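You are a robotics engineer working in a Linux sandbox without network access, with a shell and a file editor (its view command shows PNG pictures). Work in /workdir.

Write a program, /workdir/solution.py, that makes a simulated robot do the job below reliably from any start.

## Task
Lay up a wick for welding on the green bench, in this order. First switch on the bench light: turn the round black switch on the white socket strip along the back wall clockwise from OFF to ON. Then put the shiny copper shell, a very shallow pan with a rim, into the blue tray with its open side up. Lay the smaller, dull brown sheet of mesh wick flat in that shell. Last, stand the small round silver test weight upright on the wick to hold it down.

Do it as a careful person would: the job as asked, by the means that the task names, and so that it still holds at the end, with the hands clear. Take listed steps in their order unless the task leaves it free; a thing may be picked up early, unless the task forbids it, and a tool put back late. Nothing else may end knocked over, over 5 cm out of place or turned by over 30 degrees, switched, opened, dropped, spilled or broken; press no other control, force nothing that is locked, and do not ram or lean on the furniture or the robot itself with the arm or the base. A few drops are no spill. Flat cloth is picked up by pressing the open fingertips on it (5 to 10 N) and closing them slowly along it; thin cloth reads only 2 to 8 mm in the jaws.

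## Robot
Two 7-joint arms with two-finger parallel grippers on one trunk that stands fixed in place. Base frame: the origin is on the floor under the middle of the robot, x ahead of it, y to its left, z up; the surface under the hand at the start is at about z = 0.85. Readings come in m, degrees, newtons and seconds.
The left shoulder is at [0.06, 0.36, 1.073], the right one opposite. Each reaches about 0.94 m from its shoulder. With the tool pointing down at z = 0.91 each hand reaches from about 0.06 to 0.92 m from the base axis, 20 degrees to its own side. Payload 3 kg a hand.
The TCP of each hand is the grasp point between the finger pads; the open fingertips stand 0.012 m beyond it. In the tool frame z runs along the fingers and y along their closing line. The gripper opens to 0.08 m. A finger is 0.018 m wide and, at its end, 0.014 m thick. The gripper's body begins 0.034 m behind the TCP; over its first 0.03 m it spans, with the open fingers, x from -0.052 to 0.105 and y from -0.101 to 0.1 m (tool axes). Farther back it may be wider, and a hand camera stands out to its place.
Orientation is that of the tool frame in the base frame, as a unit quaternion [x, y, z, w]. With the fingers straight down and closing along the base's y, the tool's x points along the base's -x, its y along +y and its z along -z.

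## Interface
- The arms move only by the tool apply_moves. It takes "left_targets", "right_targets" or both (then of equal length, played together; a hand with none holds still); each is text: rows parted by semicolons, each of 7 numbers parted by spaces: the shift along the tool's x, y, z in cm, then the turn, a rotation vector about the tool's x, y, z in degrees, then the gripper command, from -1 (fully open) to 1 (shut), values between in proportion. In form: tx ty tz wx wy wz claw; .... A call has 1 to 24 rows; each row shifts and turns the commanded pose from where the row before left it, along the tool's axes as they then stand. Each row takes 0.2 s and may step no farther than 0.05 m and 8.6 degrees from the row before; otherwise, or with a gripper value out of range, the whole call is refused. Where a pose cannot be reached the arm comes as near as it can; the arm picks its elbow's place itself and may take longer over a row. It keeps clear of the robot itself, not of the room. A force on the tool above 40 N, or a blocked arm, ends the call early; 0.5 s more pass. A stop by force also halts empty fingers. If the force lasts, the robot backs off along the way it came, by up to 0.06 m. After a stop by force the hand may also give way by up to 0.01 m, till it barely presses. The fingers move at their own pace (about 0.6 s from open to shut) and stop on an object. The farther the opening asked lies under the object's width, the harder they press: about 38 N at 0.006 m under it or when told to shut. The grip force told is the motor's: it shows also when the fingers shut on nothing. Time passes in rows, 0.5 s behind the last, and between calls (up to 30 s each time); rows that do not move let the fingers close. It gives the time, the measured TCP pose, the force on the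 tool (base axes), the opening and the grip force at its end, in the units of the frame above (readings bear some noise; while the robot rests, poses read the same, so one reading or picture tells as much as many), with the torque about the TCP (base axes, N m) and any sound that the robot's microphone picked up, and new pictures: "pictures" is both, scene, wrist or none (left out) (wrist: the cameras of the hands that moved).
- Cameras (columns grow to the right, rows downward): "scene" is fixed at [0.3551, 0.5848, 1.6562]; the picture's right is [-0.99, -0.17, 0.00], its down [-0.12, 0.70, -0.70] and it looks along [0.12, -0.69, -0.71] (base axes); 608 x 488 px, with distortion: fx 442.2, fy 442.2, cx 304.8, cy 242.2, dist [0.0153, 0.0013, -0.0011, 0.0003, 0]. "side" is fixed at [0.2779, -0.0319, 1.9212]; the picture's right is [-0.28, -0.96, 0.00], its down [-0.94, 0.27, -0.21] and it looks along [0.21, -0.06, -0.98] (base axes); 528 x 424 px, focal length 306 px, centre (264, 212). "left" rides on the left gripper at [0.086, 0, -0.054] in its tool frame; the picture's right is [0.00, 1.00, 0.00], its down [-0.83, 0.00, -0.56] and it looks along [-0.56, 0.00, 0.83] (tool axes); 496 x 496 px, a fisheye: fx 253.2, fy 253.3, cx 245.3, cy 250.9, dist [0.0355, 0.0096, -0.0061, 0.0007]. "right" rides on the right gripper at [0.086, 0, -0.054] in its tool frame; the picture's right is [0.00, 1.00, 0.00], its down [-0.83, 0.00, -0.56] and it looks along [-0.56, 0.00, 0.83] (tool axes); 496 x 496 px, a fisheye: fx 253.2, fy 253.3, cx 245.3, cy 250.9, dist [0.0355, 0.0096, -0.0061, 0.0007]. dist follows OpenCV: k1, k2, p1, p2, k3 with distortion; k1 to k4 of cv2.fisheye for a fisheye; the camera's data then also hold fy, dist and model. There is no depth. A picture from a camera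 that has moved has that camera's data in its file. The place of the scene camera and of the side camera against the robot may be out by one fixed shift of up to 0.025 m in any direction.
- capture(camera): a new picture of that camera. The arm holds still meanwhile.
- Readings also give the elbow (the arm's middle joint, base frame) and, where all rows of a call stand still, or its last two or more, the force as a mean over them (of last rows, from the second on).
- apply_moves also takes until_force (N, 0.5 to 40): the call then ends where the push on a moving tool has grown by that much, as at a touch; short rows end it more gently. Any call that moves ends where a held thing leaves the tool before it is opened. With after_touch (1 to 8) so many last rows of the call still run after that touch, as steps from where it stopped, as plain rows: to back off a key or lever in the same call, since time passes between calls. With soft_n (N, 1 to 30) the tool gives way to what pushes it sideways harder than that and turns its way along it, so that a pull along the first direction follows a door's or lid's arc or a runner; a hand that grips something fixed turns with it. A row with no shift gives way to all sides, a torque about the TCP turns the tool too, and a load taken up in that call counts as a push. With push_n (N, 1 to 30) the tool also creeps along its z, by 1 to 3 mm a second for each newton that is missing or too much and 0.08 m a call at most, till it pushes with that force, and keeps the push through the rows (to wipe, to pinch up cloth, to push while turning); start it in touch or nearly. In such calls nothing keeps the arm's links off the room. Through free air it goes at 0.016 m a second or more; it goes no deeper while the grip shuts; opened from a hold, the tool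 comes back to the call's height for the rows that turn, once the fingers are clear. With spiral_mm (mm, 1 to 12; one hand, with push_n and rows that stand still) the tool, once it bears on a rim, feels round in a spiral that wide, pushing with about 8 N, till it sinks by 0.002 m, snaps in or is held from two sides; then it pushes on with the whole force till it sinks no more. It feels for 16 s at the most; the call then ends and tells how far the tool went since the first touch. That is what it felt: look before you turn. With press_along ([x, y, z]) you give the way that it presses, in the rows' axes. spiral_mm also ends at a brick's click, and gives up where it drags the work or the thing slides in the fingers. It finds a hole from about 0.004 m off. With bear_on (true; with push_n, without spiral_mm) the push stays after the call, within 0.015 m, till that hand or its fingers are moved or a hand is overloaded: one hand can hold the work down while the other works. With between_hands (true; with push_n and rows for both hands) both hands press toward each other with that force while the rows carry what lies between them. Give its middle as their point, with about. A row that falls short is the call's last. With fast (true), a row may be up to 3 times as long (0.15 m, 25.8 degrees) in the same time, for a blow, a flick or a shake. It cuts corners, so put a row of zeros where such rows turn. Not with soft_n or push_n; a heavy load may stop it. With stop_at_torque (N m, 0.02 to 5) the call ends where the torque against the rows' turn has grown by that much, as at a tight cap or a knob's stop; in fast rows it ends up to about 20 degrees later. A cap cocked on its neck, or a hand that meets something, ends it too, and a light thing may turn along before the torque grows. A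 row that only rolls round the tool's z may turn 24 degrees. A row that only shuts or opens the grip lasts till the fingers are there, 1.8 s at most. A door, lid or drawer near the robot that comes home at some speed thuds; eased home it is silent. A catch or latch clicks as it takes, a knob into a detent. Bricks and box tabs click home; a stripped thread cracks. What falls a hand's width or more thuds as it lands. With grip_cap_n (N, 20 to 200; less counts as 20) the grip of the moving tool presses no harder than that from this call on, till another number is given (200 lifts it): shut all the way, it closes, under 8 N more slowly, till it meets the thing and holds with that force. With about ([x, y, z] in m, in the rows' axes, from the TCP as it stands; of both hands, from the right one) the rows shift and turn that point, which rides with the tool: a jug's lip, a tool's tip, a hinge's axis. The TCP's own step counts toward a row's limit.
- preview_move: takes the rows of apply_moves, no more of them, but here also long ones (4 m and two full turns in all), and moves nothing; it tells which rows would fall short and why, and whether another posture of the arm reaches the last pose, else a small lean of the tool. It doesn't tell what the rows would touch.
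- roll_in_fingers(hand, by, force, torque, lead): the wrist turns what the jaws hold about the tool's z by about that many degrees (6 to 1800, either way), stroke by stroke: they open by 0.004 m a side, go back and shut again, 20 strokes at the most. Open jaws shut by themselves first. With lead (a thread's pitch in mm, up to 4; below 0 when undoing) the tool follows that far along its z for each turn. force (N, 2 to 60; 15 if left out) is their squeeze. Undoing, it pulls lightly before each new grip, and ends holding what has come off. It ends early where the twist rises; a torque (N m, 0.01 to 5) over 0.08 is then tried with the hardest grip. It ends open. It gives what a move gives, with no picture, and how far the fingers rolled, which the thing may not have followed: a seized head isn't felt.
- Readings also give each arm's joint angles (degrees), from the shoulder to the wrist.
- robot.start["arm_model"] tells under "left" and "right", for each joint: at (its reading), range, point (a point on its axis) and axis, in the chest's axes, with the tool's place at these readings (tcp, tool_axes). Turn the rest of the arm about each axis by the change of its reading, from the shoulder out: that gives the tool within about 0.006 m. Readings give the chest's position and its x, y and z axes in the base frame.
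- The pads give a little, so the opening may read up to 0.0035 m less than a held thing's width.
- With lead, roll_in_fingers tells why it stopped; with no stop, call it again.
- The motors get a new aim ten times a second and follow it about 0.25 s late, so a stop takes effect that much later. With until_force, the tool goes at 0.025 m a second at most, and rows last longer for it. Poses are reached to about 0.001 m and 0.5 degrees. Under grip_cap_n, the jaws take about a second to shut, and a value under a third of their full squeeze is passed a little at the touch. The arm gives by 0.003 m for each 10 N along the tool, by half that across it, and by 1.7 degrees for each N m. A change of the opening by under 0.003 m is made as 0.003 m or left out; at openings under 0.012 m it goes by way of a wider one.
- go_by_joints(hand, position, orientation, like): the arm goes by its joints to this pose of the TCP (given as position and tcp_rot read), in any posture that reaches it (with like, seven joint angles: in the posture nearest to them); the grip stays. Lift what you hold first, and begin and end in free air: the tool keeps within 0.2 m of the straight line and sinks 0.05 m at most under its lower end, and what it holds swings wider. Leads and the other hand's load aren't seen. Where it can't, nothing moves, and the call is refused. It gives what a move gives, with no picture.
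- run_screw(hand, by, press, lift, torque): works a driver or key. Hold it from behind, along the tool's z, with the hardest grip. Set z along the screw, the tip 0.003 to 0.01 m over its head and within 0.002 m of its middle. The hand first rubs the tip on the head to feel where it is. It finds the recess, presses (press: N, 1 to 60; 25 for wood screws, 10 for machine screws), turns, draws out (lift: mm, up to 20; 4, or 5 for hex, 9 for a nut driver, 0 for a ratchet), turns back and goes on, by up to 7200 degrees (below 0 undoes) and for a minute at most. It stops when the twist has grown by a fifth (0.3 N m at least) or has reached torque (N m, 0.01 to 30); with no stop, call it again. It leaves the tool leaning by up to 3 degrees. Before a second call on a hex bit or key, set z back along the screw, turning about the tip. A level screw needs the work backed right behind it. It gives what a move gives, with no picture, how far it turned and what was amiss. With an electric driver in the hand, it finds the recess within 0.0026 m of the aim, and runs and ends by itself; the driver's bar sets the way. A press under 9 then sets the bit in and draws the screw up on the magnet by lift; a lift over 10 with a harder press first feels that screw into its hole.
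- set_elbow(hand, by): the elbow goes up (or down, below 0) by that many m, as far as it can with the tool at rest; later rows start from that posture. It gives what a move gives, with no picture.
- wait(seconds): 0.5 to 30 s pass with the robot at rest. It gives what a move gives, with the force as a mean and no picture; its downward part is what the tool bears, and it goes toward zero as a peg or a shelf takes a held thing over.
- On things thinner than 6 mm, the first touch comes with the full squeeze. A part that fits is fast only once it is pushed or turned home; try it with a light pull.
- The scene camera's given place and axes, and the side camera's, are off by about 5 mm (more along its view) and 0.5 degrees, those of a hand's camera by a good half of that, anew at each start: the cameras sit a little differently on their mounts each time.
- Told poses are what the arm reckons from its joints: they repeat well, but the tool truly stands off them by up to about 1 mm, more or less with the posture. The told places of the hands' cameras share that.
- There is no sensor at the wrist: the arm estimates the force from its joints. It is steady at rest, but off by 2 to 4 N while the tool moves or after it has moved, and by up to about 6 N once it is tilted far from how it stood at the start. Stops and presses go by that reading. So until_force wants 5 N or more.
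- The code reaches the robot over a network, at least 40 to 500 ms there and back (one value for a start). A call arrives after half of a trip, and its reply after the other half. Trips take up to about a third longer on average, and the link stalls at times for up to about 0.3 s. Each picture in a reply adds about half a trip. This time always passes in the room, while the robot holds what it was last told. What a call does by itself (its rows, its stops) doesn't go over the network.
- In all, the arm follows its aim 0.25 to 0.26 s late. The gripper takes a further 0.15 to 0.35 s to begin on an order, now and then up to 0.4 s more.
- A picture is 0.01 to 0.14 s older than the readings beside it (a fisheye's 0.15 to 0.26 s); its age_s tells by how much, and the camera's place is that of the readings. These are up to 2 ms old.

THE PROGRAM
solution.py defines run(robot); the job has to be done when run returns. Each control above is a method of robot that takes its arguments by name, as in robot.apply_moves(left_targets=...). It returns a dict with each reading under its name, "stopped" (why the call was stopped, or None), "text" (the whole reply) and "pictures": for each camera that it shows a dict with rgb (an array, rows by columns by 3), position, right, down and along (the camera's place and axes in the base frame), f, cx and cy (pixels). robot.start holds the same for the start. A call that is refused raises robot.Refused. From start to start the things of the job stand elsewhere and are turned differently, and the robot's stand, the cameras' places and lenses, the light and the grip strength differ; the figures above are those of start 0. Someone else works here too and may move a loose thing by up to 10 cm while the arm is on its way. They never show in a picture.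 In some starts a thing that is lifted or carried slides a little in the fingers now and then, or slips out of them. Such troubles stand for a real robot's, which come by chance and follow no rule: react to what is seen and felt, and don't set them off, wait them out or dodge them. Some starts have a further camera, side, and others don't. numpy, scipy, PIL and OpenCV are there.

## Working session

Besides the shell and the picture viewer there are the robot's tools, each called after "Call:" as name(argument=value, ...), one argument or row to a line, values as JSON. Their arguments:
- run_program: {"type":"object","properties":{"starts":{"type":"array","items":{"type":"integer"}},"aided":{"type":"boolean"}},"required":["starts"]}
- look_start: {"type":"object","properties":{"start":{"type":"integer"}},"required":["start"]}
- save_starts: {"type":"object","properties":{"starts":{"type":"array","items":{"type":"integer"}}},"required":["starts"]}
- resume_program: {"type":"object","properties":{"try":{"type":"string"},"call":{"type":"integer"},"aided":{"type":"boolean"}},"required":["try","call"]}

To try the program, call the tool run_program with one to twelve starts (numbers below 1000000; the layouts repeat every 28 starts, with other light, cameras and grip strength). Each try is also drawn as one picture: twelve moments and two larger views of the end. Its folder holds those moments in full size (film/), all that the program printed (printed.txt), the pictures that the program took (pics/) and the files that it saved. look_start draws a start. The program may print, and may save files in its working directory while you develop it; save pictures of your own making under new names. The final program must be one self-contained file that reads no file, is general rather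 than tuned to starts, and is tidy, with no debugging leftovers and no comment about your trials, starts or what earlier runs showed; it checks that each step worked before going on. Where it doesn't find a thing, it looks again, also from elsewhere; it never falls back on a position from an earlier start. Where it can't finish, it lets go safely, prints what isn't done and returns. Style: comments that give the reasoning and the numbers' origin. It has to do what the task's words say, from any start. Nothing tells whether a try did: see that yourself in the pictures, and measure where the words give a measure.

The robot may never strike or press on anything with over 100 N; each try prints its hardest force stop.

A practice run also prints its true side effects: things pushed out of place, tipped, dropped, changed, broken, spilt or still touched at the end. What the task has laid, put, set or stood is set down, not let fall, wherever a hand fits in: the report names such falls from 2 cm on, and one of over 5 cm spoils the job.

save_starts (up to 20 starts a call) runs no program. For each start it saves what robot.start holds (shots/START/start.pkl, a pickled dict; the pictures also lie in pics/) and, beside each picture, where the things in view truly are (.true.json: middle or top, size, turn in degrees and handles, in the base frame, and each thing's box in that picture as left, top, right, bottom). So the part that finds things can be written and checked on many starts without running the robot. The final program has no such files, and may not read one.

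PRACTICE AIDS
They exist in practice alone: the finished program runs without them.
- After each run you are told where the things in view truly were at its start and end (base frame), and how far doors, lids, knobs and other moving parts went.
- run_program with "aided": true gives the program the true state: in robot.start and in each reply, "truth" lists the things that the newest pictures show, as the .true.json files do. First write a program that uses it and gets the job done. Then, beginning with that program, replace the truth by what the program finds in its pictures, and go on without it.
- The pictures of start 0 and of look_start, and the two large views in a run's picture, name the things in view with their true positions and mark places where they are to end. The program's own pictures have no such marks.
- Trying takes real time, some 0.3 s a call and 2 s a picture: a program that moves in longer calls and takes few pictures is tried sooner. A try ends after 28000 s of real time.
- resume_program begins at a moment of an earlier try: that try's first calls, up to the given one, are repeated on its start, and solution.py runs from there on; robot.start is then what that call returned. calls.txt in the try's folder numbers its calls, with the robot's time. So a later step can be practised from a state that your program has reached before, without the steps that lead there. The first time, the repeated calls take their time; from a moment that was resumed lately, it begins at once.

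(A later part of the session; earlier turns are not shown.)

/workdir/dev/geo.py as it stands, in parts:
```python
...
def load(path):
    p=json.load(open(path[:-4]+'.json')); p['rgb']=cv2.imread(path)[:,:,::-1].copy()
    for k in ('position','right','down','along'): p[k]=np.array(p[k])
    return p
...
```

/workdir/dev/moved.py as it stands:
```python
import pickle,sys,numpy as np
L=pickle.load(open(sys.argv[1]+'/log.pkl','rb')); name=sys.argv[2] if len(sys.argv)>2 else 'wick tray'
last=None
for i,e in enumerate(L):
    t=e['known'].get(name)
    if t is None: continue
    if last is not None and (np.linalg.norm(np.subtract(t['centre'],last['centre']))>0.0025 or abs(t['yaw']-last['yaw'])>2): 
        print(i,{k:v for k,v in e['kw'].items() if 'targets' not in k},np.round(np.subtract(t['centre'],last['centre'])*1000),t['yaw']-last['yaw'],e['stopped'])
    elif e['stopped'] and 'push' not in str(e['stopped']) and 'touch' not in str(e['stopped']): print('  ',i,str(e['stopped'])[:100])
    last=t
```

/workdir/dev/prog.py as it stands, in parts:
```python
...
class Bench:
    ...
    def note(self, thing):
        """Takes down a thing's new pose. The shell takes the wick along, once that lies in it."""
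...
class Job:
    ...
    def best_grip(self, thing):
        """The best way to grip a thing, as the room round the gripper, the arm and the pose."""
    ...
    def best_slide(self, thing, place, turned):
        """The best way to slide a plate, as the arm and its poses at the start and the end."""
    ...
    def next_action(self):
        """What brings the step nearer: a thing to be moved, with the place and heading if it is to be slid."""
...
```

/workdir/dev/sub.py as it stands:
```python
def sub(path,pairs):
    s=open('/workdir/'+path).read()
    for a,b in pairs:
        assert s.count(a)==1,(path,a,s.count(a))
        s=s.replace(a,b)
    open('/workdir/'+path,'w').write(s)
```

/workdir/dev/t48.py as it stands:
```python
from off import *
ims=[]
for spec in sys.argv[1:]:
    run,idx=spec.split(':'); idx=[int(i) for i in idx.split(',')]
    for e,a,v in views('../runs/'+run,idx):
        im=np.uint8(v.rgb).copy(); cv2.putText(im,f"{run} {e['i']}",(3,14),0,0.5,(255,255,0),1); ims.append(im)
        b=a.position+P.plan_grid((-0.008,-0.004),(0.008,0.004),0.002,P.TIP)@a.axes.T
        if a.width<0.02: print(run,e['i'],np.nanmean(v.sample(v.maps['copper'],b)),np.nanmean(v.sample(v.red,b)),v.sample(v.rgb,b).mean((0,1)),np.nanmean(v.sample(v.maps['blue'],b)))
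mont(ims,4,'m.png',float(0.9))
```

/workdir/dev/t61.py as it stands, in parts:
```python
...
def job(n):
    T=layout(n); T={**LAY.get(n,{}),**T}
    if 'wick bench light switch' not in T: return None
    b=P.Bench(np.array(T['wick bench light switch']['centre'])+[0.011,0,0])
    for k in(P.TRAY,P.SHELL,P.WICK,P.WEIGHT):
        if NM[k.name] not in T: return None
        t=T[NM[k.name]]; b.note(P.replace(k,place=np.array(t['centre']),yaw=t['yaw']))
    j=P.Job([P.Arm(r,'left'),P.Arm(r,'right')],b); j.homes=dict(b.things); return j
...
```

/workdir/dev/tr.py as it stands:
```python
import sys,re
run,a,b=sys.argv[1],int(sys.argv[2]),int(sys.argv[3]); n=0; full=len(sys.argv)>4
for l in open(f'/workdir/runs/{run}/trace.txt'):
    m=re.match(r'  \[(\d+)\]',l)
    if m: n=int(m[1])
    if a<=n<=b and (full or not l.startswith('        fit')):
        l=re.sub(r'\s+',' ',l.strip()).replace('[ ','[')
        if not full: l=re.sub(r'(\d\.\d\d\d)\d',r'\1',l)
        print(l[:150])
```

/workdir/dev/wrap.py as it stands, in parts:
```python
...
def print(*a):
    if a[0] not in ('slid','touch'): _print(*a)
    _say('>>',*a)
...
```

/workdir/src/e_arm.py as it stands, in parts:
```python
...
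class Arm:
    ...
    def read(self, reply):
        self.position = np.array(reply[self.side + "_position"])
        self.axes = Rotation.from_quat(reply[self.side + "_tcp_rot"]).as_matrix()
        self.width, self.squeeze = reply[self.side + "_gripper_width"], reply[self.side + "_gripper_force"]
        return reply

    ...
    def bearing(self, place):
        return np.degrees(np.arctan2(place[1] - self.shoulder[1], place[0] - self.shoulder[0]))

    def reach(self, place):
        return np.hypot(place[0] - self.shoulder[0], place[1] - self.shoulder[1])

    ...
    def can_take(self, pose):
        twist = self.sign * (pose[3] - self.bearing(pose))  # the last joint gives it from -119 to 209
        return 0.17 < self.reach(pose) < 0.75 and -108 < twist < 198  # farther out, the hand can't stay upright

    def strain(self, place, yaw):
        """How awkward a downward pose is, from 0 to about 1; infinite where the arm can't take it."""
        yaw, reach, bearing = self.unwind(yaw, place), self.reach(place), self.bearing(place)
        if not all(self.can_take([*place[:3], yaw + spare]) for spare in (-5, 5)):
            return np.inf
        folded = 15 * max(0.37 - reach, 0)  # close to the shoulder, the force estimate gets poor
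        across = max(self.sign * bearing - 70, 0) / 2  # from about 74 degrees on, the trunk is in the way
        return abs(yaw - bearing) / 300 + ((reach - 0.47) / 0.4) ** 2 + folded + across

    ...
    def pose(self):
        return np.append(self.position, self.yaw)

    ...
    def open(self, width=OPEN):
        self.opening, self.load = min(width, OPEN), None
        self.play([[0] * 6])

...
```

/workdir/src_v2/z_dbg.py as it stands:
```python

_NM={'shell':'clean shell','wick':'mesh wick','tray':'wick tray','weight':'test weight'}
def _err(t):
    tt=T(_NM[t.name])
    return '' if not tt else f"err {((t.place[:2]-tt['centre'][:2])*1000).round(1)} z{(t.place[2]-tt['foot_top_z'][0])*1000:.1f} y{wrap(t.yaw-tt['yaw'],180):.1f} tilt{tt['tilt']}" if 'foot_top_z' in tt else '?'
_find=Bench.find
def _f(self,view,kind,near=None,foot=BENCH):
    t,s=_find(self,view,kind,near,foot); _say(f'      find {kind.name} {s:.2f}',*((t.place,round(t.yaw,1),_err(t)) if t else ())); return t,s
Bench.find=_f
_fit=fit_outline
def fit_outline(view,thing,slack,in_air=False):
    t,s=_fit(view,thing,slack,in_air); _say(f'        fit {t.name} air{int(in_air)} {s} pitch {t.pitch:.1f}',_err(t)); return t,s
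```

```bash
cd /workdir; python - <<'E'
import sys; sys.path.insert(0,'dev')
from sub import sub
sub('src/e_arm.py',[("""        twist = self.sign * (pose[3] - self.bearing(pose))  # the last joint gives it from -119 to 209
        return 0.17 < self.reach(pose) < 0.75 and -108 < twist < 198  # farther out, the hand can't stay upright
""","""        reach, bearing = self.reach(pose), self.bearing(pose)
        to_wrist = np.hypot(reach, pose[2] + 0.212 - self.shoulder[2])  # 0.253 with the elbow folded to its end
        return (to_wrist > 0.26 and 0.17 < reach < 0.75  # farther out, the hand can't stay upright
                and self.sign * bearing < 74  # farther across, the trunk is in the way
                and -108 < self.sign * (pose[3] - bearing) < 198)  # the last joint gives from -119 to 209
"""),("""        across = max(self.sign * bearing - 70, 0) / 2  # from about 74 degrees on, the trunk is in the way
""","""        across = max(self.sign * bearing - 70, 0) / 2
""")])
E
sh dev/build.sh src/z_dbg.py; cd dev; cat t61.py | head -40; cat > t80.py <<'E'
from t61 import *
# which places can a thing be fetched from?
for n,ys in((25,np.arange(0.16,0.33,0.02)),(18,np.arange(-0.52,-0.2,0.02))):
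  for k in(P.SHELL,P.WEIGHT):
    print(n,k.name)
    for x in(0.26,0.28,0.30,0.32):
        row=''
        for y in ys:
            j=job(n); b=j.bench; j.step=k
            for nm,p in(('wick',(0.3,0.0)),('weight',(0.3,-0.1)),('shell',(0.3,0.1))): b.things[nm]=P.replace(b.things[nm],place=np.array([*p,0.85]))
            if k is P.WEIGHT:
                b.note(P.replace(b.things['shell'],place=b.things['tray'].place,yaw=b.things['tray'].yaw)); b.note(P.replace(b.things['wick'],place=b.things['tray'].place,yaw=b.things['tray'].yaw))
            b.note(P.replace(b.things[k.name],place=np.array([x,y,.85]),yaw=90))
            try:
                kk,goal=j.next_action()
                if goal: j.best_slide(b.things[kk.name],goal[0],0); row+='s'
                else: r,a,p=j.best_grip(b.things[kk.name]); row+=a.side[0] if a else '#'
            except P.Trouble as e: row+='#'
        print(x,row)
E
timeout 560 python t80.py
```

```text
from off import *
import glob,json,pickle,time
class R:
    Refused=Exception
st=pickle.load(open('../shots/0/start.pkl','rb')); r=R(); r.start=st
def layout(n):
    T={}
    for f in sorted(glob.glob(f'../shots/{n}/pics/*.true.json')):
        d=json.load(open(f))
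        for t in (d if isinstance(d,list) else d.get('things',[])):
            if 'centre' in t: T[t['name']]=t
    return T
LAY=pickle.load(open('lay.pkl','rb'))
def job(n):
    T=layout(n); T={**LAY.get(n,{}),**T}
    if 'wick bench light switch' not in T: return None
    b=P.Bench(np.array(T['wick bench light switch']['centre'])+[0.011,0,0])
    for k in(P.TRAY,P.SHELL,P.WICK,P.WEIGHT):
        if NM[k.name] not in T: return None
        t=T[NM[k.name]]; b.note(P.replace(k,place=np.array(t['centre']),yaw=t['yaw']))
    j=P.Job([P.Arm(r,'left'),P.Arm(r,'right')],b); j.homes=dict(b.things); return j
if __name__=='__main__':
  for n in range(28):
    j=job(n)
    if j is None: print(n,'-'); continue
    b=j.bench; s=f'{n:2d}'
    for k in(P.SHELL,P.WICK,P.WEIGHT):
        j.step=k; t=b.things[k.name]
        room,arm,pose=j.best_grip(t)
        s+=f" | {k.name} {room*1000:5.1f} {arm.side[0] if arm else '-'} r{arm.reach(pose):.2f} sh{np.linalg.norm((pose[:3]-t.place)[:2])*1000:2.0f}" if arm else f' | {k.name} none'
        tr=b.things['tray']
        if k is not P.WEIGHT: b.note(P.replace(t,place=tr.place,yaw=tr.yaw))
    print(s)
25 shell
0.26 ssrrrrrrr
0.28 sssrrrrrr
0.3 sssrrrrrr
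0.32 sssrrrrrr
25 weight
0.26 rrrrrrrrr
0.28 rrrrrrrrr
0.3 rrrrrrrrr
0.32 rrrrrrrrr
18 shell
0.26 rsss##ssslllllll
0.28 rrrsssssllllllll
0.3 rrrrrsssllllllll
0.32 rrrrrrrrlllllllr
18 weight
0.26 ##########llllll
0.28 rr#######lllllll
0.3 rrrr#####lllllll
0.32 rrrrrrrrrlllllll
```

```bash
cd /workdir; cat dev/x_topple.py; sh dev/build.sh "src/z_dbg.py dev/x_topple.py"
```

```text
# practice only: let the weight go while it moves, until it topples
_carry=Job.carry; _LEFT=[12]; _rng=None
def _c(self,legs):
    global _rng
    arm=self.arm; k=arm.load
    _rng=_rng or np.random.default_rng(int(abs(arm.position[0])*1e6))
    if k is None or k.name!='weight' or k.toppled or _LEFT[0]<=0 or len(legs)<3 or not self.goes_on_stack(k): return _carry(self,legs)
    _LEFT[0]-=1
    tray=self.bench.things['tray']
    _carry(self,legs)
    where=_rng.choice(['in','in','wall','out'])
    ax=_rng.integers(2); sg=_rng.choice([-1,1]); half=np.array([0.104,0.074,0])
    d=tray.axes[:,ax]*sg; o=tray.axes[:,1-ax]*_rng.uniform(-0.04,0.04)
    goal=tray.place+o+d*(half[ax]+{'in':-0.035,'wall':-0.009,'out':0.016}[where])
    if not self.bench.on_mat(goal+d*0.06,0.06) or goal[0]+d[0]*0.15<0.24: d=-d; goal=tray.place+o+d*(half[ax]-0.009)
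    goal[2]=arm.position[2]
    if self.bench.room(np.append(goal,arm.yaw),hand_points(0.05),'weight')[0]<0.008: goal[:2]=tray.place[:2]+o[:2]
    arm.go(np.append(goal,arm.yaw))
    yaw=arm.yaw
    arm.glide(arm.position+0.02*UP); arm.glide(arm.position,arm.axes@turn('y',-30 if where!='wall' else -12))
    arm.open(0.056); arm.play([[0]*6]*10); arm.glide(arm.position+0.02*UP,stance(yaw)); arm.picture()
    t=T('test weight'); _print('DROP',where,((np.array(t['centre'])-tray.place)@tray.axes*1000).round(),'tilt',t['tilt'],'yaw',round(wrap(t['yaw']-tray.yaw)),'call',len(_LOG)-1)
    if t['tilt']>20: _LEFT[0]-=6
    raise Trouble('dropped')
Job.carry=_c
```

Call:
run_program(
  starts=[2913,2917,2923,2931,2935],
  aided=true,
)

```text
start 2913: the program ran to its end; ended at 1341 s after 776 calls; force stops 0; side effects: weight tipped; weight was dropped, not set down; picture: runs/036_start2913/film.png
truly, at the start (base frame, m): wick bench light switch middle [0.929, -0.02, 1.05], turned to 0.0 degrees (shut 0.0, open 90.0); clean shell middle [0.302, -0.047, 0.852], turned -10.0 degrees; wick tray top [0.457, -0.005, 0.854], turned 95.0 degrees; mesh wick middle [0.315, -0.151, 0.851], turned -42.0 degrees; test weight middle [0.257, 0.145, 0.872], turned -120.0 degrees; spot welder power switch middle [0.548, -0.22, 0.91], turned to 0.0 degrees (shut 0.0, open 90.0); spot welder ram middle [0.635, -0.45, 1.049], slid to -0.0 (shut 0.0, open 0.04); spot welder lever middle [0.673, -0.501, 1.172], turned to -0.0 degrees (shut 0.0, open 75.0); wick tray middle [0.457, -0.005, 0.864], turned 95.0 degrees; mesh roll middle [0.76, 0.12, 1.6], turned -91.0 degrees
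truly, at the end (base frame, m): wick bench light switch middle [0.929, -0.02, 1.05], turned to 90.0 degrees (shut 0.0, open 90.0); clean shell middle [0.451, -0.006, 0.856], turned 6.0 degrees; wick tray top [0.449, -0.006, 0.854], turned 96.0 degrees; mesh wick middle [0.452, -0.007, 0.858], turned 6.0 degrees; test weight middle [0.612, -0.055, 0.865], turned 96.0 degrees; wick tray middle [0.449, -0.006, 0.864], turned 96.0 degrees; spot welder power switch middle [0.548, -0.22, 0.91], turned to 0.0 degrees (shut 0.0, open 90.0); spot welder lever middle [0.673, -0.501, 1.172], turned to -0.0 degrees (shut 0.0, open 75.0); spot welder ram middle [0.635, -0.45, 1.049], slid to -0.0 (shut 0.0, open 0.04); hand brush middle [0.29, -0.811, 0.889], turned 90.0 degrees; powder spoon middle [0.39, -0.73, 0.857], turned -10.0 degrees
truly, parts that move: wick bench light switch turns from 0 (shut) to 90 (open) degrees: 0 at the start, 0 to 90 on the way, 90 at the end; spot welder power switch turns from 0 (shut) to 90 (open) degrees: 0 at the start, 0 to 0 on the way, 0 at the end; spot welder ram slides from 0 (shut) to 40 (open) mm: -0 at the start, -0 to -0 on the way, -0 at the end; spot welder lever turns from 0 (shut) to 75 (open) degrees: -0 at the start, -0 to -0 on the way, -0 at the end; wick bench shells drawer slides from 0 (shut) to 384 (open) mm: 0 at the start, 0 to 0 on the way, 0 at the end; wick bench powder drawer slides from 0 (shut) to 384 (open) mm: 0 at the start, 0 to 0 on the way, 0 at the end
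With the wick: the jaws didn't close on the wick
DROP out [  42. -117.   22.] tilt 0 yaw 90 call 115
With the weight: dropped
DROP out [ -65. -152.   15.] tilt 90 yaw 0 call 138
With the weight: dropped
With the weight: the weight isn't where it was seen
With the weight: the weight isn't where it was seen
With the weight: the weight isn't where it was seen
With the weight: the weight isn't where it was seen
With the weight: the weight isn't where it was seen
With the weight: the weight isn't where it was seen
With the weight: the weight isn't where it was seen
With the weight: the weight isn't where it was seen
With the weight: the weight isn't where it was seen
With the weight: the weight isn't where it was seen
With the weight: the weight isn't where it was seen
With the weight: the weight isn't where it was seen
With the weight: the weight isn't where it was seen
With the weight: the weight isn't where it was seen
With the weight: the weight isn't where it was seen
With the weight: the weight isn't where it was seen
With the weight: the weight isn't where it was seen
With the weight: the weight isn't where it was seen
With the weight: the weight isn't where it was seen
With the weight: the weight isn't where it was seen
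With the weight: the weight isn't where it was seen
With the weight: the weight isn't where it was seen
With the weight: the weight isn't where it was seen
With the weight: the weight isn't where it was seen
With the weight: the weight isn't where it was seen
With the weight: the weight isn't where it was seen
With the weight: the weight isn't where it was seen
With the weight: the weight isn't where it was seen
With the weight: the weight isn't where it was seen
With the weight: the weight isn't where it was seen
With the weight: the weight isn't where it was seen
With the weight: the weight isn't where it was seen
With the weight: the weight isn't where it was seen
With the weight: the weight isn't where it was seen
With the weight: the weight isn't where it was seen
With the weight: the weight isn't where it was seen
With the weight: the weight isn't where it was seen
With the weight: the weight isn't where it was seen
With the weight: the weight isn't where it was seen
With the weight: the weight isn't where it was seen
END wick [ 0.9 -1.1  2. ] yaw 0 tilt 0 | weight [154.1 -64.5   7. ] tilt 90 | shell [-0. -2. -8.] 0
Giving up: too many tries have gone wrong
Not done: the weight upright on the wick

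start 2917: the program ran to its end; ended at 557 s after 279 calls; force stops 0; side effects: weight tipped; picture: runs/036_start2917/film.png
truly, at the start (base frame, m): wick bench light switch middle [0.929, -0.02, 1.05], turned to 0.0 degrees (shut 0.0, open 90.0); clean shell middle [0.316, -0.227, 0.852], turned -1.0 degrees; wick tray top [0.502, 0.122, 0.854], turned -108.0 degrees; mesh wick middle [0.351, 0.144, 0.851], turned -178.0 degrees; test weight middle [0.324, 0.22, 0.872], turned -94.0 degrees; spot welder ram middle [0.635, -0.45, 1.049], slid to -0.0 (shut 0.0, open 0.04); spot welder lever middle [0.674, -0.501, 1.172], turned to -0.0 degrees (shut 0.0, open 75.0); spot welder power switch middle [0.548, -0.22, 0.91], turned to 0.0 degrees (shut 0.0, open 90.0); wick tray middle [0.502, 0.122, 0.864], turned -108.0 degrees
truly, at the end (base frame, m): wick bench light switch middle [0.929, -0.02, 1.05], turned to 90.0 degrees (shut 0.0, open 90.0); clean shell middle [0.503, 0.12, 0.856], turned -21.0 degrees; wick tray top [0.503, 0.124, 0.854], turned -108.0 degrees; mesh wick middle [0.504, 0.121, 0.858], turned 159.0 degrees; test weight middle [0.567, 0.185, 0.869], turned -34.0 degrees; wick tray middle [0.503, 0.124, 0.864], turned -108.0 degrees; spot welder lever middle [0.674, -0.501, 1.172], turned to -0.0 degrees (shut 0.0, open 75.0); spot welder ram middle [0.635, -0.45, 1.049], slid to -0.0 (shut 0.0, open 0.04); hand brush middle [0.29, -0.811, 0.889], turned 90.0 degrees; spot welder power switch middle [0.548, -0.22, 0.91], turned to 0.0 degrees (shut 0.0, open 90.0); powder spoon middle [0.39, -0.73, 0.857], turned -10.0 degrees
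truly, parts that move: wick bench light switch turns from 0 (shut) to 90 (open) degrees: 0 at the start, 0 to 90 on the way, 90 at the end; spot welder ram slides from 0 (shut) to 40 (open) mm: -0 at the start, -0 to -0 on the way, -0 at the end; spot welder lever turns from 0 (shut) to 75 (open) degrees: -0 at the start, -0 to -0 on the way, -0 at the end; spot welder power switch turns from 0 (shut) to 90 (open) degrees: 0 at the start, 0 to 0 on the way, 0 at the end; wick bench shells drawer slides from 0 (shut) to 384 (open) mm: 0 at the start, 0 to 0 on the way, 0 at the end; wick bench powder drawer slides from 0 (shut) to 384 (open) mm: 0 at the start, 0 to 0 on the way, 0 at the end
jaws didn't close on the wick
DROP in [50. 19. 28.] tilt 8 yaw -137 call 175
With the weight: dropped
DROP in [ 81. -41.  19.] tilt 90 yaw -105 call 196
With the weight: dropped
With the weight: there is no room to get at the weight
With the weight: there is no room to get at the weight
With the weight: there is no room to get at the weight
With the weight: there is no room to get at the weight
With the weight: there is no room to get at the weight
With the weight: there is no room to get at the weight
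With the weight: there is no room to get at the weight
With the weight: there is no room to get at the weight
With the weight: there is no room to get at the weight
With the weight: there is no room to get at the weight
With the weight: there is no room to get at the weight
With the weight: there is no room to get at the weight
With the weight: there is no room to get at the weight
With the weight: there is no room to get at the weight
With the weight: there is no room to get at the weight
With the weight: there is no room to get at the weight
With the weight: there is no room to get at the weight
With the weight: there is no room to get at the weight
With the weight: there is no room to get at the weight
With the weight: there is no room to get at the weight
With the weight: there is no room to get at the weight
With the weight: there is no room to get at the weight
With the weight: there is no room to get at the weight
With the weight: there is no room to get at the weight
With the weight: there is no room to get at the weight
With the weight: there is no room to get at the weight
With the weight: there is no room to get at the weight
With the weight: there is no room to get at the weight
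With the weight: there is no room to get at the weight
With the weight: there is no room to get at the weight
With the weight: there is no room to get at the weight
With the weight: there is no room to get at the weight
With the weight: there is no room to get at the weight
With the weight: there is no room to get at the weight
With the weight: there is no room to get at the weight
With the weight: there is no room to get at the weight
With the weight: there is no room to get at the weight
With the weight: there is no room to get at the weight
With the weight: there is no room to get at the weight
END wick [0.6 1.3 2. ] yaw 0 tilt 0 | weight [35.9 82.3 11. ] tilt 90 | shell [ 4.  1. -8.] 0
Giving up: too many tries have gone wrong
Not done: the weight upright on the wick

start 2923: the program ran to its end; ended at 1153 s after 574 calls; force stops 0; side effects: none; picture: runs/036_start2923/film.png
truly, at the start (base frame, m): wick bench light switch middle [0.929, -0.02, 1.05], turned to 0.0 degrees (shut 0.0, open 90.0); clean shell middle [0.445, -0.198, 0.852], turned -95.0 degrees; wick tray top [0.433, 0.182, 0.854], turned 29.0 degrees; mesh wick middle [0.266, -0.158, 0.851], turned 174.0 degrees; test weight middle [0.357, -0.026, 0.872], turned -123.0 degrees; spot welder ram middle [0.635, -0.45, 1.049], slid to -0.0 (shut 0.0, open 0.04); spot welder lever middle [0.673, -0.501, 1.172], turned to -0.0 degrees (shut 0.0, open 75.0); spot welder power switch middle [0.548, -0.22, 0.91], turned to 0.0 degrees (shut 0.0, open 90.0); mesh roll middle [0.76, 0.12, 1.6], turned -91.0 degrees; wick tray middle [0.433, 0.182, 0.864], turned 29.0 degrees; mesh roll middle [0.76, 0.016, 1.6], turned -90.0 degrees
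truly, at the end (base frame, m): wick bench light switch middle [0.929, -0.02, 1.05], turned to 90.0 degrees (shut 0.0, open 90.0); clean shell middle [0.434, 0.191, 0.856], turned -59.0 degrees; wick tray top [0.436, 0.193, 0.854], turned 31.0 degrees; mesh wick middle [0.435, 0.19, 0.858], turned 120.0 degrees; test weight middle [0.433, 0.19, 0.881], turned -27.0 degrees; wick tray middle [0.436, 0.193, 0.864], turned 31.0 degrees; spot welder lever middle [0.673, -0.501, 1.172], turned to -0.0 degrees (shut 0.0, open 75.0); spot welder ram middle [0.635, -0.45, 1.049], slid to -0.0 (shut 0.0, open 0.04); hand brush middle [0.29, -0.811, 0.889], turned 90.0 degrees; spot welder power switch middle [0.548, -0.22, 0.91], turned to 0.0 degrees (shut 0.0, open 90.0); powder spoon middle [0.39, -0.73, 0.857], turned -10.0 degrees
truly, parts that move: wick bench light switch turns from 0 (shut) to 90 (open) degrees: 0 at the start, 0 to 90 on the way, 90 at the end; spot welder ram slides from 0 (shut) to 40 (open) mm: -0 at the start, -0 to -0 on the way, -0 at the end; spot welder lever turns from 0 (shut) to 75 (open) degrees: -0 at the start, -0 to -0 on the way, -0 at the end; spot welder power switch turns from 0 (shut) to 90 (open) degrees: 0 at the start, 0 to 0 on the way, 0 at the end; wick bench shells drawer slides from 0 (shut) to 384 (open) mm: 0 at the start, 0 to 0 on the way, 0 at the end
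With the wick: the wick isn't where it was seen
With the wick: the wick slipped out of the fingers
With the wick: the wick slipped out of the fingers
With the wick: the wick slipped out of the fingers
With the wick: the wick slipped out of the fingers
With the wick: the wick slipped out of the fingers
With the weight: the weight slipped out of the fingers
DROP in [-60.  27.  26.] tilt 0 yaw 168 call 317
With the weight: dropped
DROP in [26. 61. 28.] tilt 7 yaw -178 call 337
With the weight: dropped
DROP in [-12.  23.  31.] tilt 0 yaw -177 call 359
With the weight: dropped
DROP in [81. -3. 19.] tilt 90 yaw -164 call 412
With the weight: dropped
With the weight: the weight isn't where it was seen
DROP wall [73. 61. 19.] tilt 90 yaw -17 call 494
With the weight: dropped
With the weight: the weight isn't where it was seen
With the weight: there is no room to get at the weight
END wick [1.4 0.3 2. ] yaw -1 tilt 0 | weight [-1.  -1.7 23. ] tilt 0 | shell [-3. -1. -8.] 0
Done: the light switched on, the shell in the tray, the wick in the shell, the weight upright on the wick

start 2931: the program ran to its end; ended at 766 s after 420 calls; force stops 0; side effects: none; picture: runs/036_start2931/film.png
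truly, at the start (base frame, m): wick bench light switch middle [0.929, -0.07, 1.05], turned to 0.0 degrees (shut 0.0, open 90.0); clean shell middle [0.439, -0.323, 0.852], turned 14.0 degrees; wick tray top [0.505, 0.052, 0.854], turned -122.0 degrees; mesh wick middle [0.321, 0.04, 0.851], turned 14.0 degrees; test weight middle [0.298, 0.17, 0.872], turned -73.0 degrees; spot welder ram middle [0.635, -0.5, 1.049], slid to -0.0 (shut 0.0, open 0.04); spot welder lever middle [0.674, -0.551, 1.172], turned to -0.0 degrees (shut 0.0, open 75.0); spot welder power switch middle [0.548, -0.27, 0.91], turned to 0.0 degrees (shut 0.0, open 90.0); wick tray middle [0.505, 0.052, 0.864], turned -122.0 degrees; mesh roll middle [0.76, -0.141, 1.6], turned -87.0 degrees
truly, at the end (base frame, m): wick bench light switch middle [0.929, -0.07, 1.05], turned to 90.0 degrees (shut 0.0, open 90.0); clean shell middle [0.508, 0.062, 0.856], turned -41.0 degrees; wick tray top [0.504, 0.057, 0.854], turned -123.0 degrees; mesh wick middle [0.509, 0.061, 0.858], turned -42.0 degrees; test weight middle [0.508, 0.062, 0.881], turned 120.0 degrees; wick tray middle [0.504, 0.057, 0.864], turned -123.0 degrees; contact thermometer middle [0.375, 0.714, 0.862], turned 70.0 degrees; spot welder power switch middle [0.548, -0.27, 0.91], turned to 0.0 degrees (shut 0.0, open 90.0)
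truly, parts that move: wick bench light switch turns from 0 (shut) to 90 (open) degrees: 0 at the start, 0 to 90 on the way, 90 at the end; spot welder ram slides from 0 (shut) to 40 (open) mm: -0 at the start, -0 to -0 on the way, -0 at the end; spot welder lever turns from 0 (shut) to 75 (open) degrees: -0 at the start, -0 to -0 on the way, -0 at the end; spot welder power switch turns from 0 (shut) to 90 (open) degrees: 0 at the start, 0 to 0 on the way, 0 at the end; wick bench shells drawer slides from 0 (shut) to 384 (open) mm: 0 at the start, 0 to 0 on the way, 0 at the end
With the wick: the wick slipped out of the fingers
With the wick: the wick slipped out of the fingers
With the wick: the wick slipped out of the fingers
With the wick: the wick isn't between the fingers
With the wick: the wick isn't between the fingers
With the wick: the wick slipped out of the fingers
With the weight: the weight slipped out of the fingers
DROP out [-265.   42.   15.] tilt 90 yaw 166 call 235
With the weight: dropped
DROP in [-35.  50.  19.] tilt 90 yaw 154 call 319
With the weight: dropped
With the weight: the weight slipped out of the fingers
END wick [ 1.4 -0.1  2. ] yaw -1 tilt 0 | weight [-1.4  0.1 23. ] tilt 0 | shell [-6.  1. -8.] 0
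Done: the light switched on, the shell in the tray, the wick in the shell, the weight upright on the wick

start 2935: the program ran to its end; ended at 1431 s after 705 calls; force stops 0; side effects: weight tipped; wick tray was pushed out of place; picture: runs/036_start2935/film.png
truly, at the start (base frame, m): wick bench light switch middle [0.929, -0.02, 1.05], turned to 0.0 degrees (shut 0.0, open 90.0); clean shell middle [0.313, -0.322, 0.852], turned -139.0 degrees; wick tray top [0.488, -0.013, 0.854], turned -115.0 degrees; mesh wick middle [0.273, -0.03, 0.851], turned -147.0 degrees; test weight middle [0.335, 0.096, 0.872], turned -141.0 degrees; spot welder lever middle [0.674, -0.501, 1.172], turned to -0.0 degrees (shut 0.0, open 75.0); spot welder ram middle [0.635, -0.45, 1.049], slid to -0.0 (shut 0.0, open 0.04); wick tray middle [0.488, -0.013, 0.864], turned -115.0 degrees; spot welder power switch middle [0.548, -0.22, 0.91], turned to 0.0 degrees (shut 0.0, open 90.0)
truly, at the end (base frame, m): wick bench light switch middle [0.929, -0.02, 1.05], turned to 90.0 degrees (shut 0.0, open 90.0); clean shell middle [0.577, 0.291, 0.856], turned 29.0 degrees; wick tray top [0.556, 0.301, 0.854], turned 119.0 degrees; mesh wick middle [0.577, 0.293, 0.858], turned 29.0 degrees; test weight middle [0.533, 0.217, 0.879], turned 91.0 degrees; spot welder power switch middle [0.548, -0.22, 0.91], turned to 0.0 degrees (shut 0.0, open 90.0); wick tray middle [0.556, 0.301, 0.864], turned 119.0 degrees; contact thermometer middle [0.375, 0.764, 0.862], turned 70.0 degrees
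truly, parts that move: wick bench light switch turns from 0 (shut) to 90 (open) degrees: 0 at the start, 0 to 90 on the way, 90 at the end; spot welder lever turns from 0 (shut) to 75 (open) degrees: -0 at the start, -0 to -0 on the way, -0 at the end; spot welder ram slides from 0 (shut) to 40 (open) mm: -0 at the start, -0 to -0 on the way, -0 at the end; spot welder power switch turns from 0 (shut) to 90 (open) degrees: 0 at the start, 0 to 0 on the way, 0 at the end; wick bench shells drawer slides from 0 (shut) to 384 (open) mm: 0 at the start, 0 to 0 on the way, 0 at the end; wick bench powder drawer slides from 0 (shut) to 384 (open) mm: 0 at the start, 0 to 0 on the way, 0 at the end
With the shell: the shell isn't where it was seen
With the wick: the wick slipped out of the fingers
With the wick: the wick slipped out of the fingers
With the wick: the wick slipped out of the fingers
With the wick: the wick slipped out of the fingers
With the wick: the wick slipped out of the fingers
DROP in [70. -7. 28.] tilt 7 yaw -167 call 351
With the weight: dropped
DROP in [17.  4. 24.] tilt 90 yaw 13 call 372
With the weight: dropped
DROP in [ 67. -64.  28.] tilt 58 yaw 147 call 435
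With the weight: dropped
With the weight: there is no room to get at the weight
With the weight: the weight isn't where it was seen
With the wick: the wick isn't under the fingertips
With the wick: the wick isn't under the fingertips
With the wick: the wick isn't under the fingertips
With the wick: the wick isn't under the fingertips
With the wick: the wick isn't under the fingertips
With the wick: the wick isn't under the fingertips
With the wick: the wick isn't under the fingertips
With the wick: the wick isn't under the fingertips
With the wick: the wick isn't under the fingertips
With the wick: the wick isn't under the fingertips
With the wick: the wick isn't under the fingertips
With the wick: the wick isn't under the fingertips
With the wick: the wick isn't under the fingertips
With the wick: the wick isn't under the fingertips
With the wick: the wick isn't under the fingertips
With the wick: the wick isn't under the fingertips
With the wick: the wick isn't under the fingertips
With the wick: the wick isn't under the fingertips
With the wick: the wick isn't under the fingertips
With the wick: the wick isn't under the fingertips
END wick [1.  1.7 2. ] yaw 0 tilt 0 | weight [-75.3 -45.1  21. ] tilt 54 | shell [-19. -14.  -8.] 0
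Giving up: too many tries have gone wrong
Not done: the wick in the shell, the weight upright on the wick
```

```bash
cd /workdir; python dev/moved.py runs/036_start2935 | tail -30 | cut -c1-150; python dev/tr.py 036_start2935 436 500 | grep -v "^\[" | cut -c1-130 | head -70
```

```text
   180 stopped in row 16 (left hand): the force on the tool changed by as much as was asked; the commanded 
   197 stopped in row 8 (right hand): the force on the tool changed by as much as was asked; the commanded 
   200 stopped in row 11 (right hand): the force on the tool changed by as much as was asked; the commanded
   203 stopped in row 11 (right hand): the force on the tool changed by as much as was asked; the commanded
   206 stopped in row 9 (right hand): the force on the tool changed by as much as was asked; the commanded 
   209 stopped in row 10 (right hand): the force on the tool changed by as much as was asked; the commanded
   212 stopped in row 12 (right hand): the force on the tool changed by as much as was asked; the commanded
   215 stopped in row 10 (right hand): the force on the tool changed by as much as was asked; the commanded
   218 stopped in row 12 (right hand): the force on the tool changed by as much as was asked; the commanded
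   221 stopped in row 9 (right hand): the held thing left the tool; the commanded pose is now the measured 
   230 stopped in row 17 (right hand): the force on the tool changed by as much as was asked; the commanded
   243 stopped in row 17 (right hand): the force on the tool changed by as much as was asked; the commanded
   256 stopped in row 9 (right hand): the force on the tool changed by as much as was asked; the commanded 
   259 stopped in row 11 (right hand): the force on the tool changed by as much as was asked; the commanded
   262 stopped in row 12 (right hand): the held thing left the tool; the commanded pose is now the measured
   271 stopped in row 10 (right hand): the force on the tool changed by as much as was asked; the commanded
   272 stopped in row 4 (right hand): the force on the tool changed by as much as was asked; the commanded 
   282 stopped in row 9 (right hand): the force on the tool changed by as much as was asked; the commanded 
   283 stopped in row 3 (right hand): the force on the tool changed by as much as was asked; the commanded 
   293 stopped in row 9 (right hand): the force on the tool changed by as much as was asked; the commanded 
   294 stopped in row 3 (right hand): the force on the tool changed by as much as was asked; the commanded 
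   304 stopped in row 9 (right hand): the force on the tool changed by as much as was asked; the commanded 
   305 stopped in row 3 (right hand): the force on the tool changed by as much as was asked; the commanded 
   322 stopped in row 10 (left hand): the force on the tool changed by as much as was asked; the commanded 
   327 stopped in row 15 (left hand): the force on the tool changed by as much as was asked; the commanded 
   388 stopped in row 18 (left hand): the force on the tool changed by as much as was asked; the commanded 
475 {'grip_cap_n': 40} [-1.  6.  0.] -4.0 None
476 {} [ 69. 306.  20.] 239.0 None
477 {'until_force': 5} [ -2.   3. -20.] 0.0 stopped in row 13 (left hand): the force on the tool changed by as much as was asked; the commanded pose n
   478 stopped in row 4 (left hand): the force on the tool changed by as much as was asked; the commanded p
>> With the weight: dropped
confirm tray True err [1. -1.2] z0.0 y0.8 tilt0
confirm shell True err [-0.9 -1.1] z0.0 y-0.4 tilt0
find weight 0.65 [0.562 0.025 0.854 ] 0.0 err [-11.7 5. ] z5.0 y-32.0 tilt58
update_on_shell False
confirm tray True err [-0.9 -1.8] z0.0 y0.8 tilt0
confirm shell True err [-0.6 -1.5] z0.0 y-0.3 tilt0
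find wick 0.53
update_on_shell True [-0. 1. 3.5] err [-0.1 -2.4] z0.5 y0.7 tilt0
next_action ##### step weight: weight None
>> With the weight: there is no room to get at the weight
confirm tray True err [0.4 -1.2] z0.0 y0.8 tilt0
confirm shell True err [-0.5 -1.8] z0.0 y-0.1 tilt0
find weight 0.70 [0.576 0.02 0.854 ] 330.0 err [2.3 -0. ] z5.0 y-62.0 tilt58 LYING
update_on_shell False
confirm tray True err [1. -1.3] z0.0 y1.3 tilt0
confirm shell True err [-0.4 -1.7] z0.0 y-0.4 tilt0
find wick 0.53
update_on_shell True [1. 1. 3.5] err [-0.7 -2.1] z0.5 y0.6 tilt0
next_action ##### step weight: weight None
find weight 0.77 [0.574 0.021 0.854 ] 330.0 err [0.3 1. ] z5.0 y-62.0 tilt58 LYING
confirm weight True err [0.3 1. ] z5.0 y-62.0 tilt58 LYING
confirm weight False err [0.3 1. ] z5.0 y-62.0 tilt58 LYING
>> With the weight: the weight isn't where it was seen
confirm tray True err [-0.6 -0.5] z0.0 y0.4 tilt0
confirm shell True err [-0.8 -0.8] z0.0 y-0.2 tilt0
find weight 0.78 [0.570 0.018 0.854 ] 324.0 err [-3.7 -2. ] z5.0 y-68.0 tilt58 LYING
update_on_shell True [1. 0.5 3.5] err [-0.9 -0.9] z0.5 y0.8 tilt0
next_action ##### step weight: weight None
find weight 0.78 [0.571 0.018 0.854 ] 324.0 err [-2.7 -2. ] z5.0 y-68.0 tilt58 LYING
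confirm weight True err [-2.7 -2. ] z5.0 y-68.0 tilt58 LYING
confirm weight True err [-2.7 -2. ] z5.0 y-68.0 tilt58 LYING
aim [-5.4 0. -20. ]
confirm tray False err [-66.6 -315.5] z0.0 y-54.6 tilt0
find tray 0.28
confirm shell False err [-90.8 -283.8] z0.0 y-54.2 tilt0
find weight 0.77 [0.537 0.214 0.85 ] 216.0 err [4.6 -3. ] z1.0 y-55.0 tilt54 LYING
update_on_shell False
confirm tray False err [-66.6 -315.5] z0.0 y-54.6 tilt0
find tray 0.16
confirm shell False err [-90.8 -283.8] z0.0 y-54.2 tilt0
find shell 0.17
find wick 0.13
update_on_shell True [-3.9 0.9 3.5] err [-87.6 -288.3] z0.5 y-60.2 tilt0
next_action ##### step wick: wick (array([0.486, 0.007, 0.854 ]), np.float64(154.7569202021358))
find wick 0.22
>> With the wick: the wick isn't under the fingertips
confirm tray False err [-66.6 -315.5] z0.0 y-54.6 tilt0
find tray 0.16
confirm shell False err [-90.8 -283.8] z0.0 y-54.2 tilt0
find shell 0.17
find wick 0.12
update_on_shell True [-3.5 4.5 3.5] err [-89.6 -291.4] z0.5 y-54.2 tilt0
next_action ##### step wick: wick (array([0.486, 0.007, 0.854 ]), np.float64(154.7569202021358))
```

```bash
cd /workdir/dev; cat > t81.py <<'E'
import pickle,glob,numpy as np,re,sys
# natural slips of the weight and what came of them
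for f in sorted(glob.glob('../runs/*/log.pkl')):
    tr=open(f.replace('log.pkl','trace.txt')).read().split('\n') if glob.glob(f.replace('log.pkl','trace.txt')) else []
    n=0; L=None
    for l in tr:
        m=re.match(r'  \[(\d+)\]',l)
        if m: n=int(m[1])
        if l.startswith('>>') and 'weight slipped' in l:
            L=L or pickle.load(open(f,'rb'))
            later=[e for e in L[n+1:] if any(t['name']=='test weight' for t in e.get('truth',[]) or [])]
            if not later: print(f[8:22],n,'?'); continue
            k=later[0]['known']; w=k['test weight']; t=k['wick tray']; a=np.radians(t['yaw']); d=np.subtract(w['centre'],t['centre'])
            h=[s for s in('left','right') if s+'_targets' in L[n]['kw']][0]
            before=L[n-1]['known']['test weight']
            print(f[8:22],n,'z %.3f'%L[n][h+'_position'][2],np.round([1000*(d[0]*np.cos(a)+d[1]*np.sin(a)),1000*(-d[0]*np.sin(a)+d[1]*np.cos(a))]),'tilt',w['tilt'],'(was',before['tilt'],') moved',round(1000*np.linalg.norm(np.subtract(w['centre'],before['centre'])[:2])))
E
python t81.py
```

```text
015_start11/lo 100 z 0.936 [-170. -145.] tilt 0 (was 0 ) moved 0
026_start14/lo 280 z 0.910 [138.  28.] tilt 90 (was 90 ) moved 0
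026_start19/lo 201 z 0.910 [ 69. -27.] tilt 0 (was 0 ) moved 1
026_start8/log 114 z 0.910 [18. -8.] tilt 8 (was 8 ) moved 0
026_start8/log 288 z 0.910 [ 22. -15.] tilt 90 (was 90 ) moved 0
027_start2808/ 148 z 0.910 [  65. -211.] tilt 0 (was 0 ) moved 0
028_start2815/ 82 z 0.910 [130. 170.] tilt 0 (was 0 ) moved 0
028_start2816/ 128 z 0.910 [219.   2.] tilt 0 (was 0 ) moved 0
029_start2826/ 173 z 0.910 [-379.  -62.] tilt 0 (was 0 ) moved 0
030_start2878/ 147 z 0.910 [208.  83.] tilt 0 (was 0 ) moved 0
030_start2878/ 165 z 0.908 [137.  56.] tilt 0 (was 0 ) moved 0
032_start2894/ 176 z 0.910 [-198. -116.] tilt 0 (was 0 ) moved 0
032_start2894/ 197 z 0.911 [-151.   17.] tilt 0 (was 0 ) moved 0
033_start2860/ 88 z 0.910 [-189.   51.] tilt 0 (was 0 ) moved 0
035_start2890/ 272 z 0.910 [-160.  165.] tilt 0 (was 0 ) moved 0
036_start2923/ 292 z 0.910 [-176. -103.] tilt 0 (was 0 ) moved 0
036_start2931/ 208 z 0.910 [   8. -245.] tilt 0 (was 0 ) moved 0
036_start2931/ 335 z 0.910 [  67. -189.] tilt 90 (was 90 ) moved 0
```

```bash
cd /workdir; python dev/tr.py 036_start2913 139 175 | cut -c1-130 | head -70
```

```text
[139] 235 apply l [0.543 0.004 0.950] F[1 0 -1] w0.039 q[34 17 2 115 -1 48 13]
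>> With the weight: dropped
[140] 236 apply l [0.543 0.004 1.100] F[2 0 0] w0.039 q[33 8 3 104 0 68 13]
[141] 237 go_by r [0.309 -0.540 1.220] F[0 0 0] w0.080 q[-34 -45 -1 136 -1 89 -15]
[142] 239 go_by l [0.600 0.025 1.120] F[0 -1 -2] w0.039 q[33 14 -1 93 0 73 52]
[143] 241 apply l [0.600 0.025 0.935 ] F[0 -1 2] w0.079 q[32 24 -1 107 0 49 53]
[144] 242 apply l [0.600 0.025 0.935 ] F[0 -1 1] w0.079 q[32 24 -1 107 0 49 53]
confirm tray True err [-0.4 0.8] z0.0 y-0.3 tilt0
confirm shell True err [0.1 0.1] z0.0 y0.3 tilt0
find weight 0.56 [0.600 -0.045 0.85 ] 0.0 err [-11.7 9.7] z3.0 y84.0 tilt90
update_on_shell False
[145] 244 apply l [0.507 0.014 0.934] F[1 0 0] w0.079 q[36 13 1 123 0 44 59]
[146] 244 apply l [0.507 0.014 0.935 ] F[0 -2 0] w0.079 q[36 13 1 123 0 44 59]
confirm tray True err [-0.5 1.2] z0.0 y-0.4 tilt0
confirm shell True err [0. 1.1] z0.0 y-0.4 tilt0
find wick 0.53
update_on_shell True [-0. -0.5 3.5] err [-0.9 1.6] z0.5 y-0.4 tilt0
next_action ##### step weight: weight None
[147] 248 apply l [0.507 0.015 1.099] F[0 -2 -2] w0.079 q[36 2 2 112 0 66 59]
[148] 248 go_by r [0.309 -0.540 1.220] F[0 -1 0] w0.080 q[-34 -45 -1 136 -1 89 -15]
[149] 252 go_by l [0.600 -0.045 1.119] F[0 1 1] w0.079 q[36 22 1 81 0 77 -53]
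[150] 253 apply l [0.601 -0.045 0.970] F[1 0 0] w0.043 q[36 28 2 95 -1 57 -52]
[151] 254 apply l [0.600 -0.045 0.970] F[1 -1 0] w0.043 q[36 28 2 95 -1 57 -52]
find weight 0.55 [0.602 -0.037 0.85 ] 0.0 err [-9.7 17.7] z3.0 y84.0 tilt90
[152] 255 apply l [0.602 -0.038 0.970] F[-1 -2 1] w0.043 q[35 27 2 96 -1 57 -53]
[153] 257 apply l [0.602 -0.036 0.911 ] F[0 -2 1] w0.043 q[36 32 0 98 0 51 -54]
[154] 257 apply l [0.602 -0.036 0.910] F[1 -1 1] w0.043 q[36 32 0 98 0 50 -54]
confirm weight False err [-9.7 17.7] z3.0 y84.0 tilt90
>> With the weight: the weight isn't where it was seen
[155] 259 apply l [0.601 -0.036 0.930] F[1 -1 1] w0.043 q[36 30 0 98 0 53 -54]
[156] 260 apply l [0.601 -0.036 0.934] F[1 -1 -2] w0.043 q[36 30 0 98 0 53 -54]
[157] 261 apply l [0.602 -0.037 0.935] F[1 0 0] w0.080 q[36 30 0 97 0 53 -54]
[158] 262 apply l [0.602 -0.037 0.935] F[1 0 0] w0.080 q[36 30 0 97 0 53 -54]
confirm tray True err [-0.9 0. ] z0.0 y-0.6 tilt0
confirm shell True err [0.4 1.2] z0.0 y-0.4 tilt0
find weight 0.41
[159] 264 apply l [0.602 -0.037 1.100] F[-1 -2 0] w0.080 q[35 21 1 85 0 74 -53]
[160] 265 go_by r [0.309 -0.540 1.220] F[-1 -1 0] w0.080 q[-34 -45 -1 136 -1 89 -15]
[161] 266 go_by l [0.602 -0.067 1.12 ] F[1 0 -1] w0.080 q[37 25 2 76 -1 78 -51]
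[162] 268 apply l [0.602 -0.066 1.020] F[1 -1 1] w0.080 q[36 28 3 88 -1 65 -51]
[163] 268 apply l [0.602 -0.066 1.020] F[1 -1 0] w0.080 q[36 28 3 88 -1 65 -51]
confirm tray True err [-1.3 1.3] z0.0 y-0.3 tilt0
confirm shell True err [0.7 0.6] z0.0 y-0.1 tilt0
find weight 0.75 [0.611 -0.055 0.85 ] 6.0 err [-0.7 -0.3] z3.0 y-90.0 tilt90 LYING
update_on_shell False
[164] 271 apply l [0.452 -0.065 0.934 ] F[2 -1 1] w0.080 q[44 15 4 120 -2 44 -41]
[165] 272 apply l [0.452 -0.066 0.934] F[1 -1 2] w0.080 q[44 15 4 120 -2 44 -41]
confirm tray True err [-0.1 0.6] z0.0 y-0.3 tilt0
confirm shell True err [0.5 1.4] z0.0 y-0.1 tilt0
find wick 0.52
update_on_shell True [0.5 -0.5 3.5] err [0. 2.] z0.5 y-0.1 tilt0
next_action ##### step weight: weight None
[166] 275 apply l [0.452 -0.066 1.099] F[0 -2 0] w0.080 q[42 4 5 109 0 67 -42]
[167] 276 go_by r [0.309 -0.539 1.220] F[-1 -1 0] w0.080 q[-34 -45 -1 137 -1 89 -15]
[168] 278 go_by l [0.610 -0.050 1.119] F[0 -2 1] w0.080 q[36 24 2 78 -1 78 -47]
[169] 279 apply l [0.610 -0.05 0.970] F[2 -2 1] w0.058 q[37 30 0 92 0 58 -47]
[170] 280 apply l [0.610 -0.05 0.970] F[1 -1 2] w0.058 q[36 30 0 92 0 58 -48]
confirm weight True err [-0.7 -0.3] z3.0 y-90.0 tilt90 LYING
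[171] 282 apply l [0.611 -0.050 0.910] F[0 0 0] w0.058 q[36 34 0 94 0 52 -47]
[172] 282 apply l [0.610 -0.050 0.910] F[0 -1 0] w0.058 q[36 34 0 94 0 52 -47]
confirm weight False err [-0.7 -0.3] z3.0 y-90.0 tilt90 LYING
>> With the weight: the weight isn't where it was seen
[173] 284 apply l [0.610 -0.050 0.929] F[2 -1 -1] w0.058 q[36 32 1 94 0 54 -47]
[174] 285 apply l [0.610 -0.050 0.935] F[2 -2 -1] w0.058 q[36 32 1 94 0 54 -47]
[175] 287 apply l [0.611 -0.050 1.100] F[0 -2 0] w0.058 q[35 25 2 80 -1 75 -47]
```

```bash
cd /workdir/dev; python t48.py 036_start2913:144,036_start2913:170,036_start2913:172; cd ..; sed -n '/^def search_weight/,/^def [a-z_]*(/p;' src/d_things.py; grep -n "^def \|^class " src/d_things.py
```

```text
def search_weight(view, low, high, foot, allowed, on_mat):
    """The likeliest pose of the weight, upright or toppled, with its score of up to 1."""
    upright, score = search_upright(view, low, high, foot, allowed, on_mat)  # this answers to a toppled one too
    grid = plan_grid(upright.place - 0.065, upright.place + 0.065, 0.001, foot + TOPPLED.height / 2)
    seen, offsets, fits = steel(view, grid, on_mat), plan_grid((-0.034, -0.034), (0.0345, 0.0345), 0.001, 0), []
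    for yaw in range(0, 360, 6):
        fit = cv2.matchTemplate(seen, band(outside_toppled(offsets, yaw), (0.5, 8), (0.5, 6)), cv2.TM_CCORR)
        fits.append((fit.max(), yaw, *np.add(np.unravel_index(fit.argmax(), fit.shape), 34)))
    fit, yaw, row, column = max(fits)
    toppled = replace(TOPPLED, place=np.append(grid[row, column, :2], foot), yaw=float(yaw))
    # Seen at a slant, the two discs of the upright weight make much the same shape. So what decides is whether
    # there is steel where only the toppled one would have it.
    sights = (grid - view.origin) / np.linalg.norm(grid - view.origin, axis=-1, keepdims=True)
    telling = outside_toppled(grid - toppled.place, yaw) < -1
    for height, radius in WEIGHT_DISCS:
        telling &= np.linalg.norm(np.cross(sights, upright.place + height * UP - view.origin), axis=-1) > radius + 0.001
    lies = fit > max(0.55, score - 0.1) and seen[telling].sum() > 0.7 * telling.sum() + 10
    return (toppled, fit) if lies else (upright, score)


4:class Thing:
62:def box_corners(low, high):
66:class BenchView(View):
115:def plan_grid(low, high, step, height):
120:def band(depth, inner, outer):
126:def search_outline(view, kind, low, high, foot, allowed):
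146:def fit_outline(view, guess, slack):
195:def shows_pillars(view, shell):
204:def search_on_shell(view, shell):
237:def steel(view, grid, on_mat):
251:def search_upright(view, low, high, foot, allowed, on_mat):
266:def outside_toppled(offsets, yaw):
273:def search_weight(view, low, high, foot, allowed, on_mat):Traceback (most recent call last):
  File "/workdir/dev/t48.py", line 4, in <module>
    run,idx=spec.split(':'); idx=[int(i) for i in idx.split(',')]
    ^^^^^^^
ValueError: too many values to unpack (expected 2)
```

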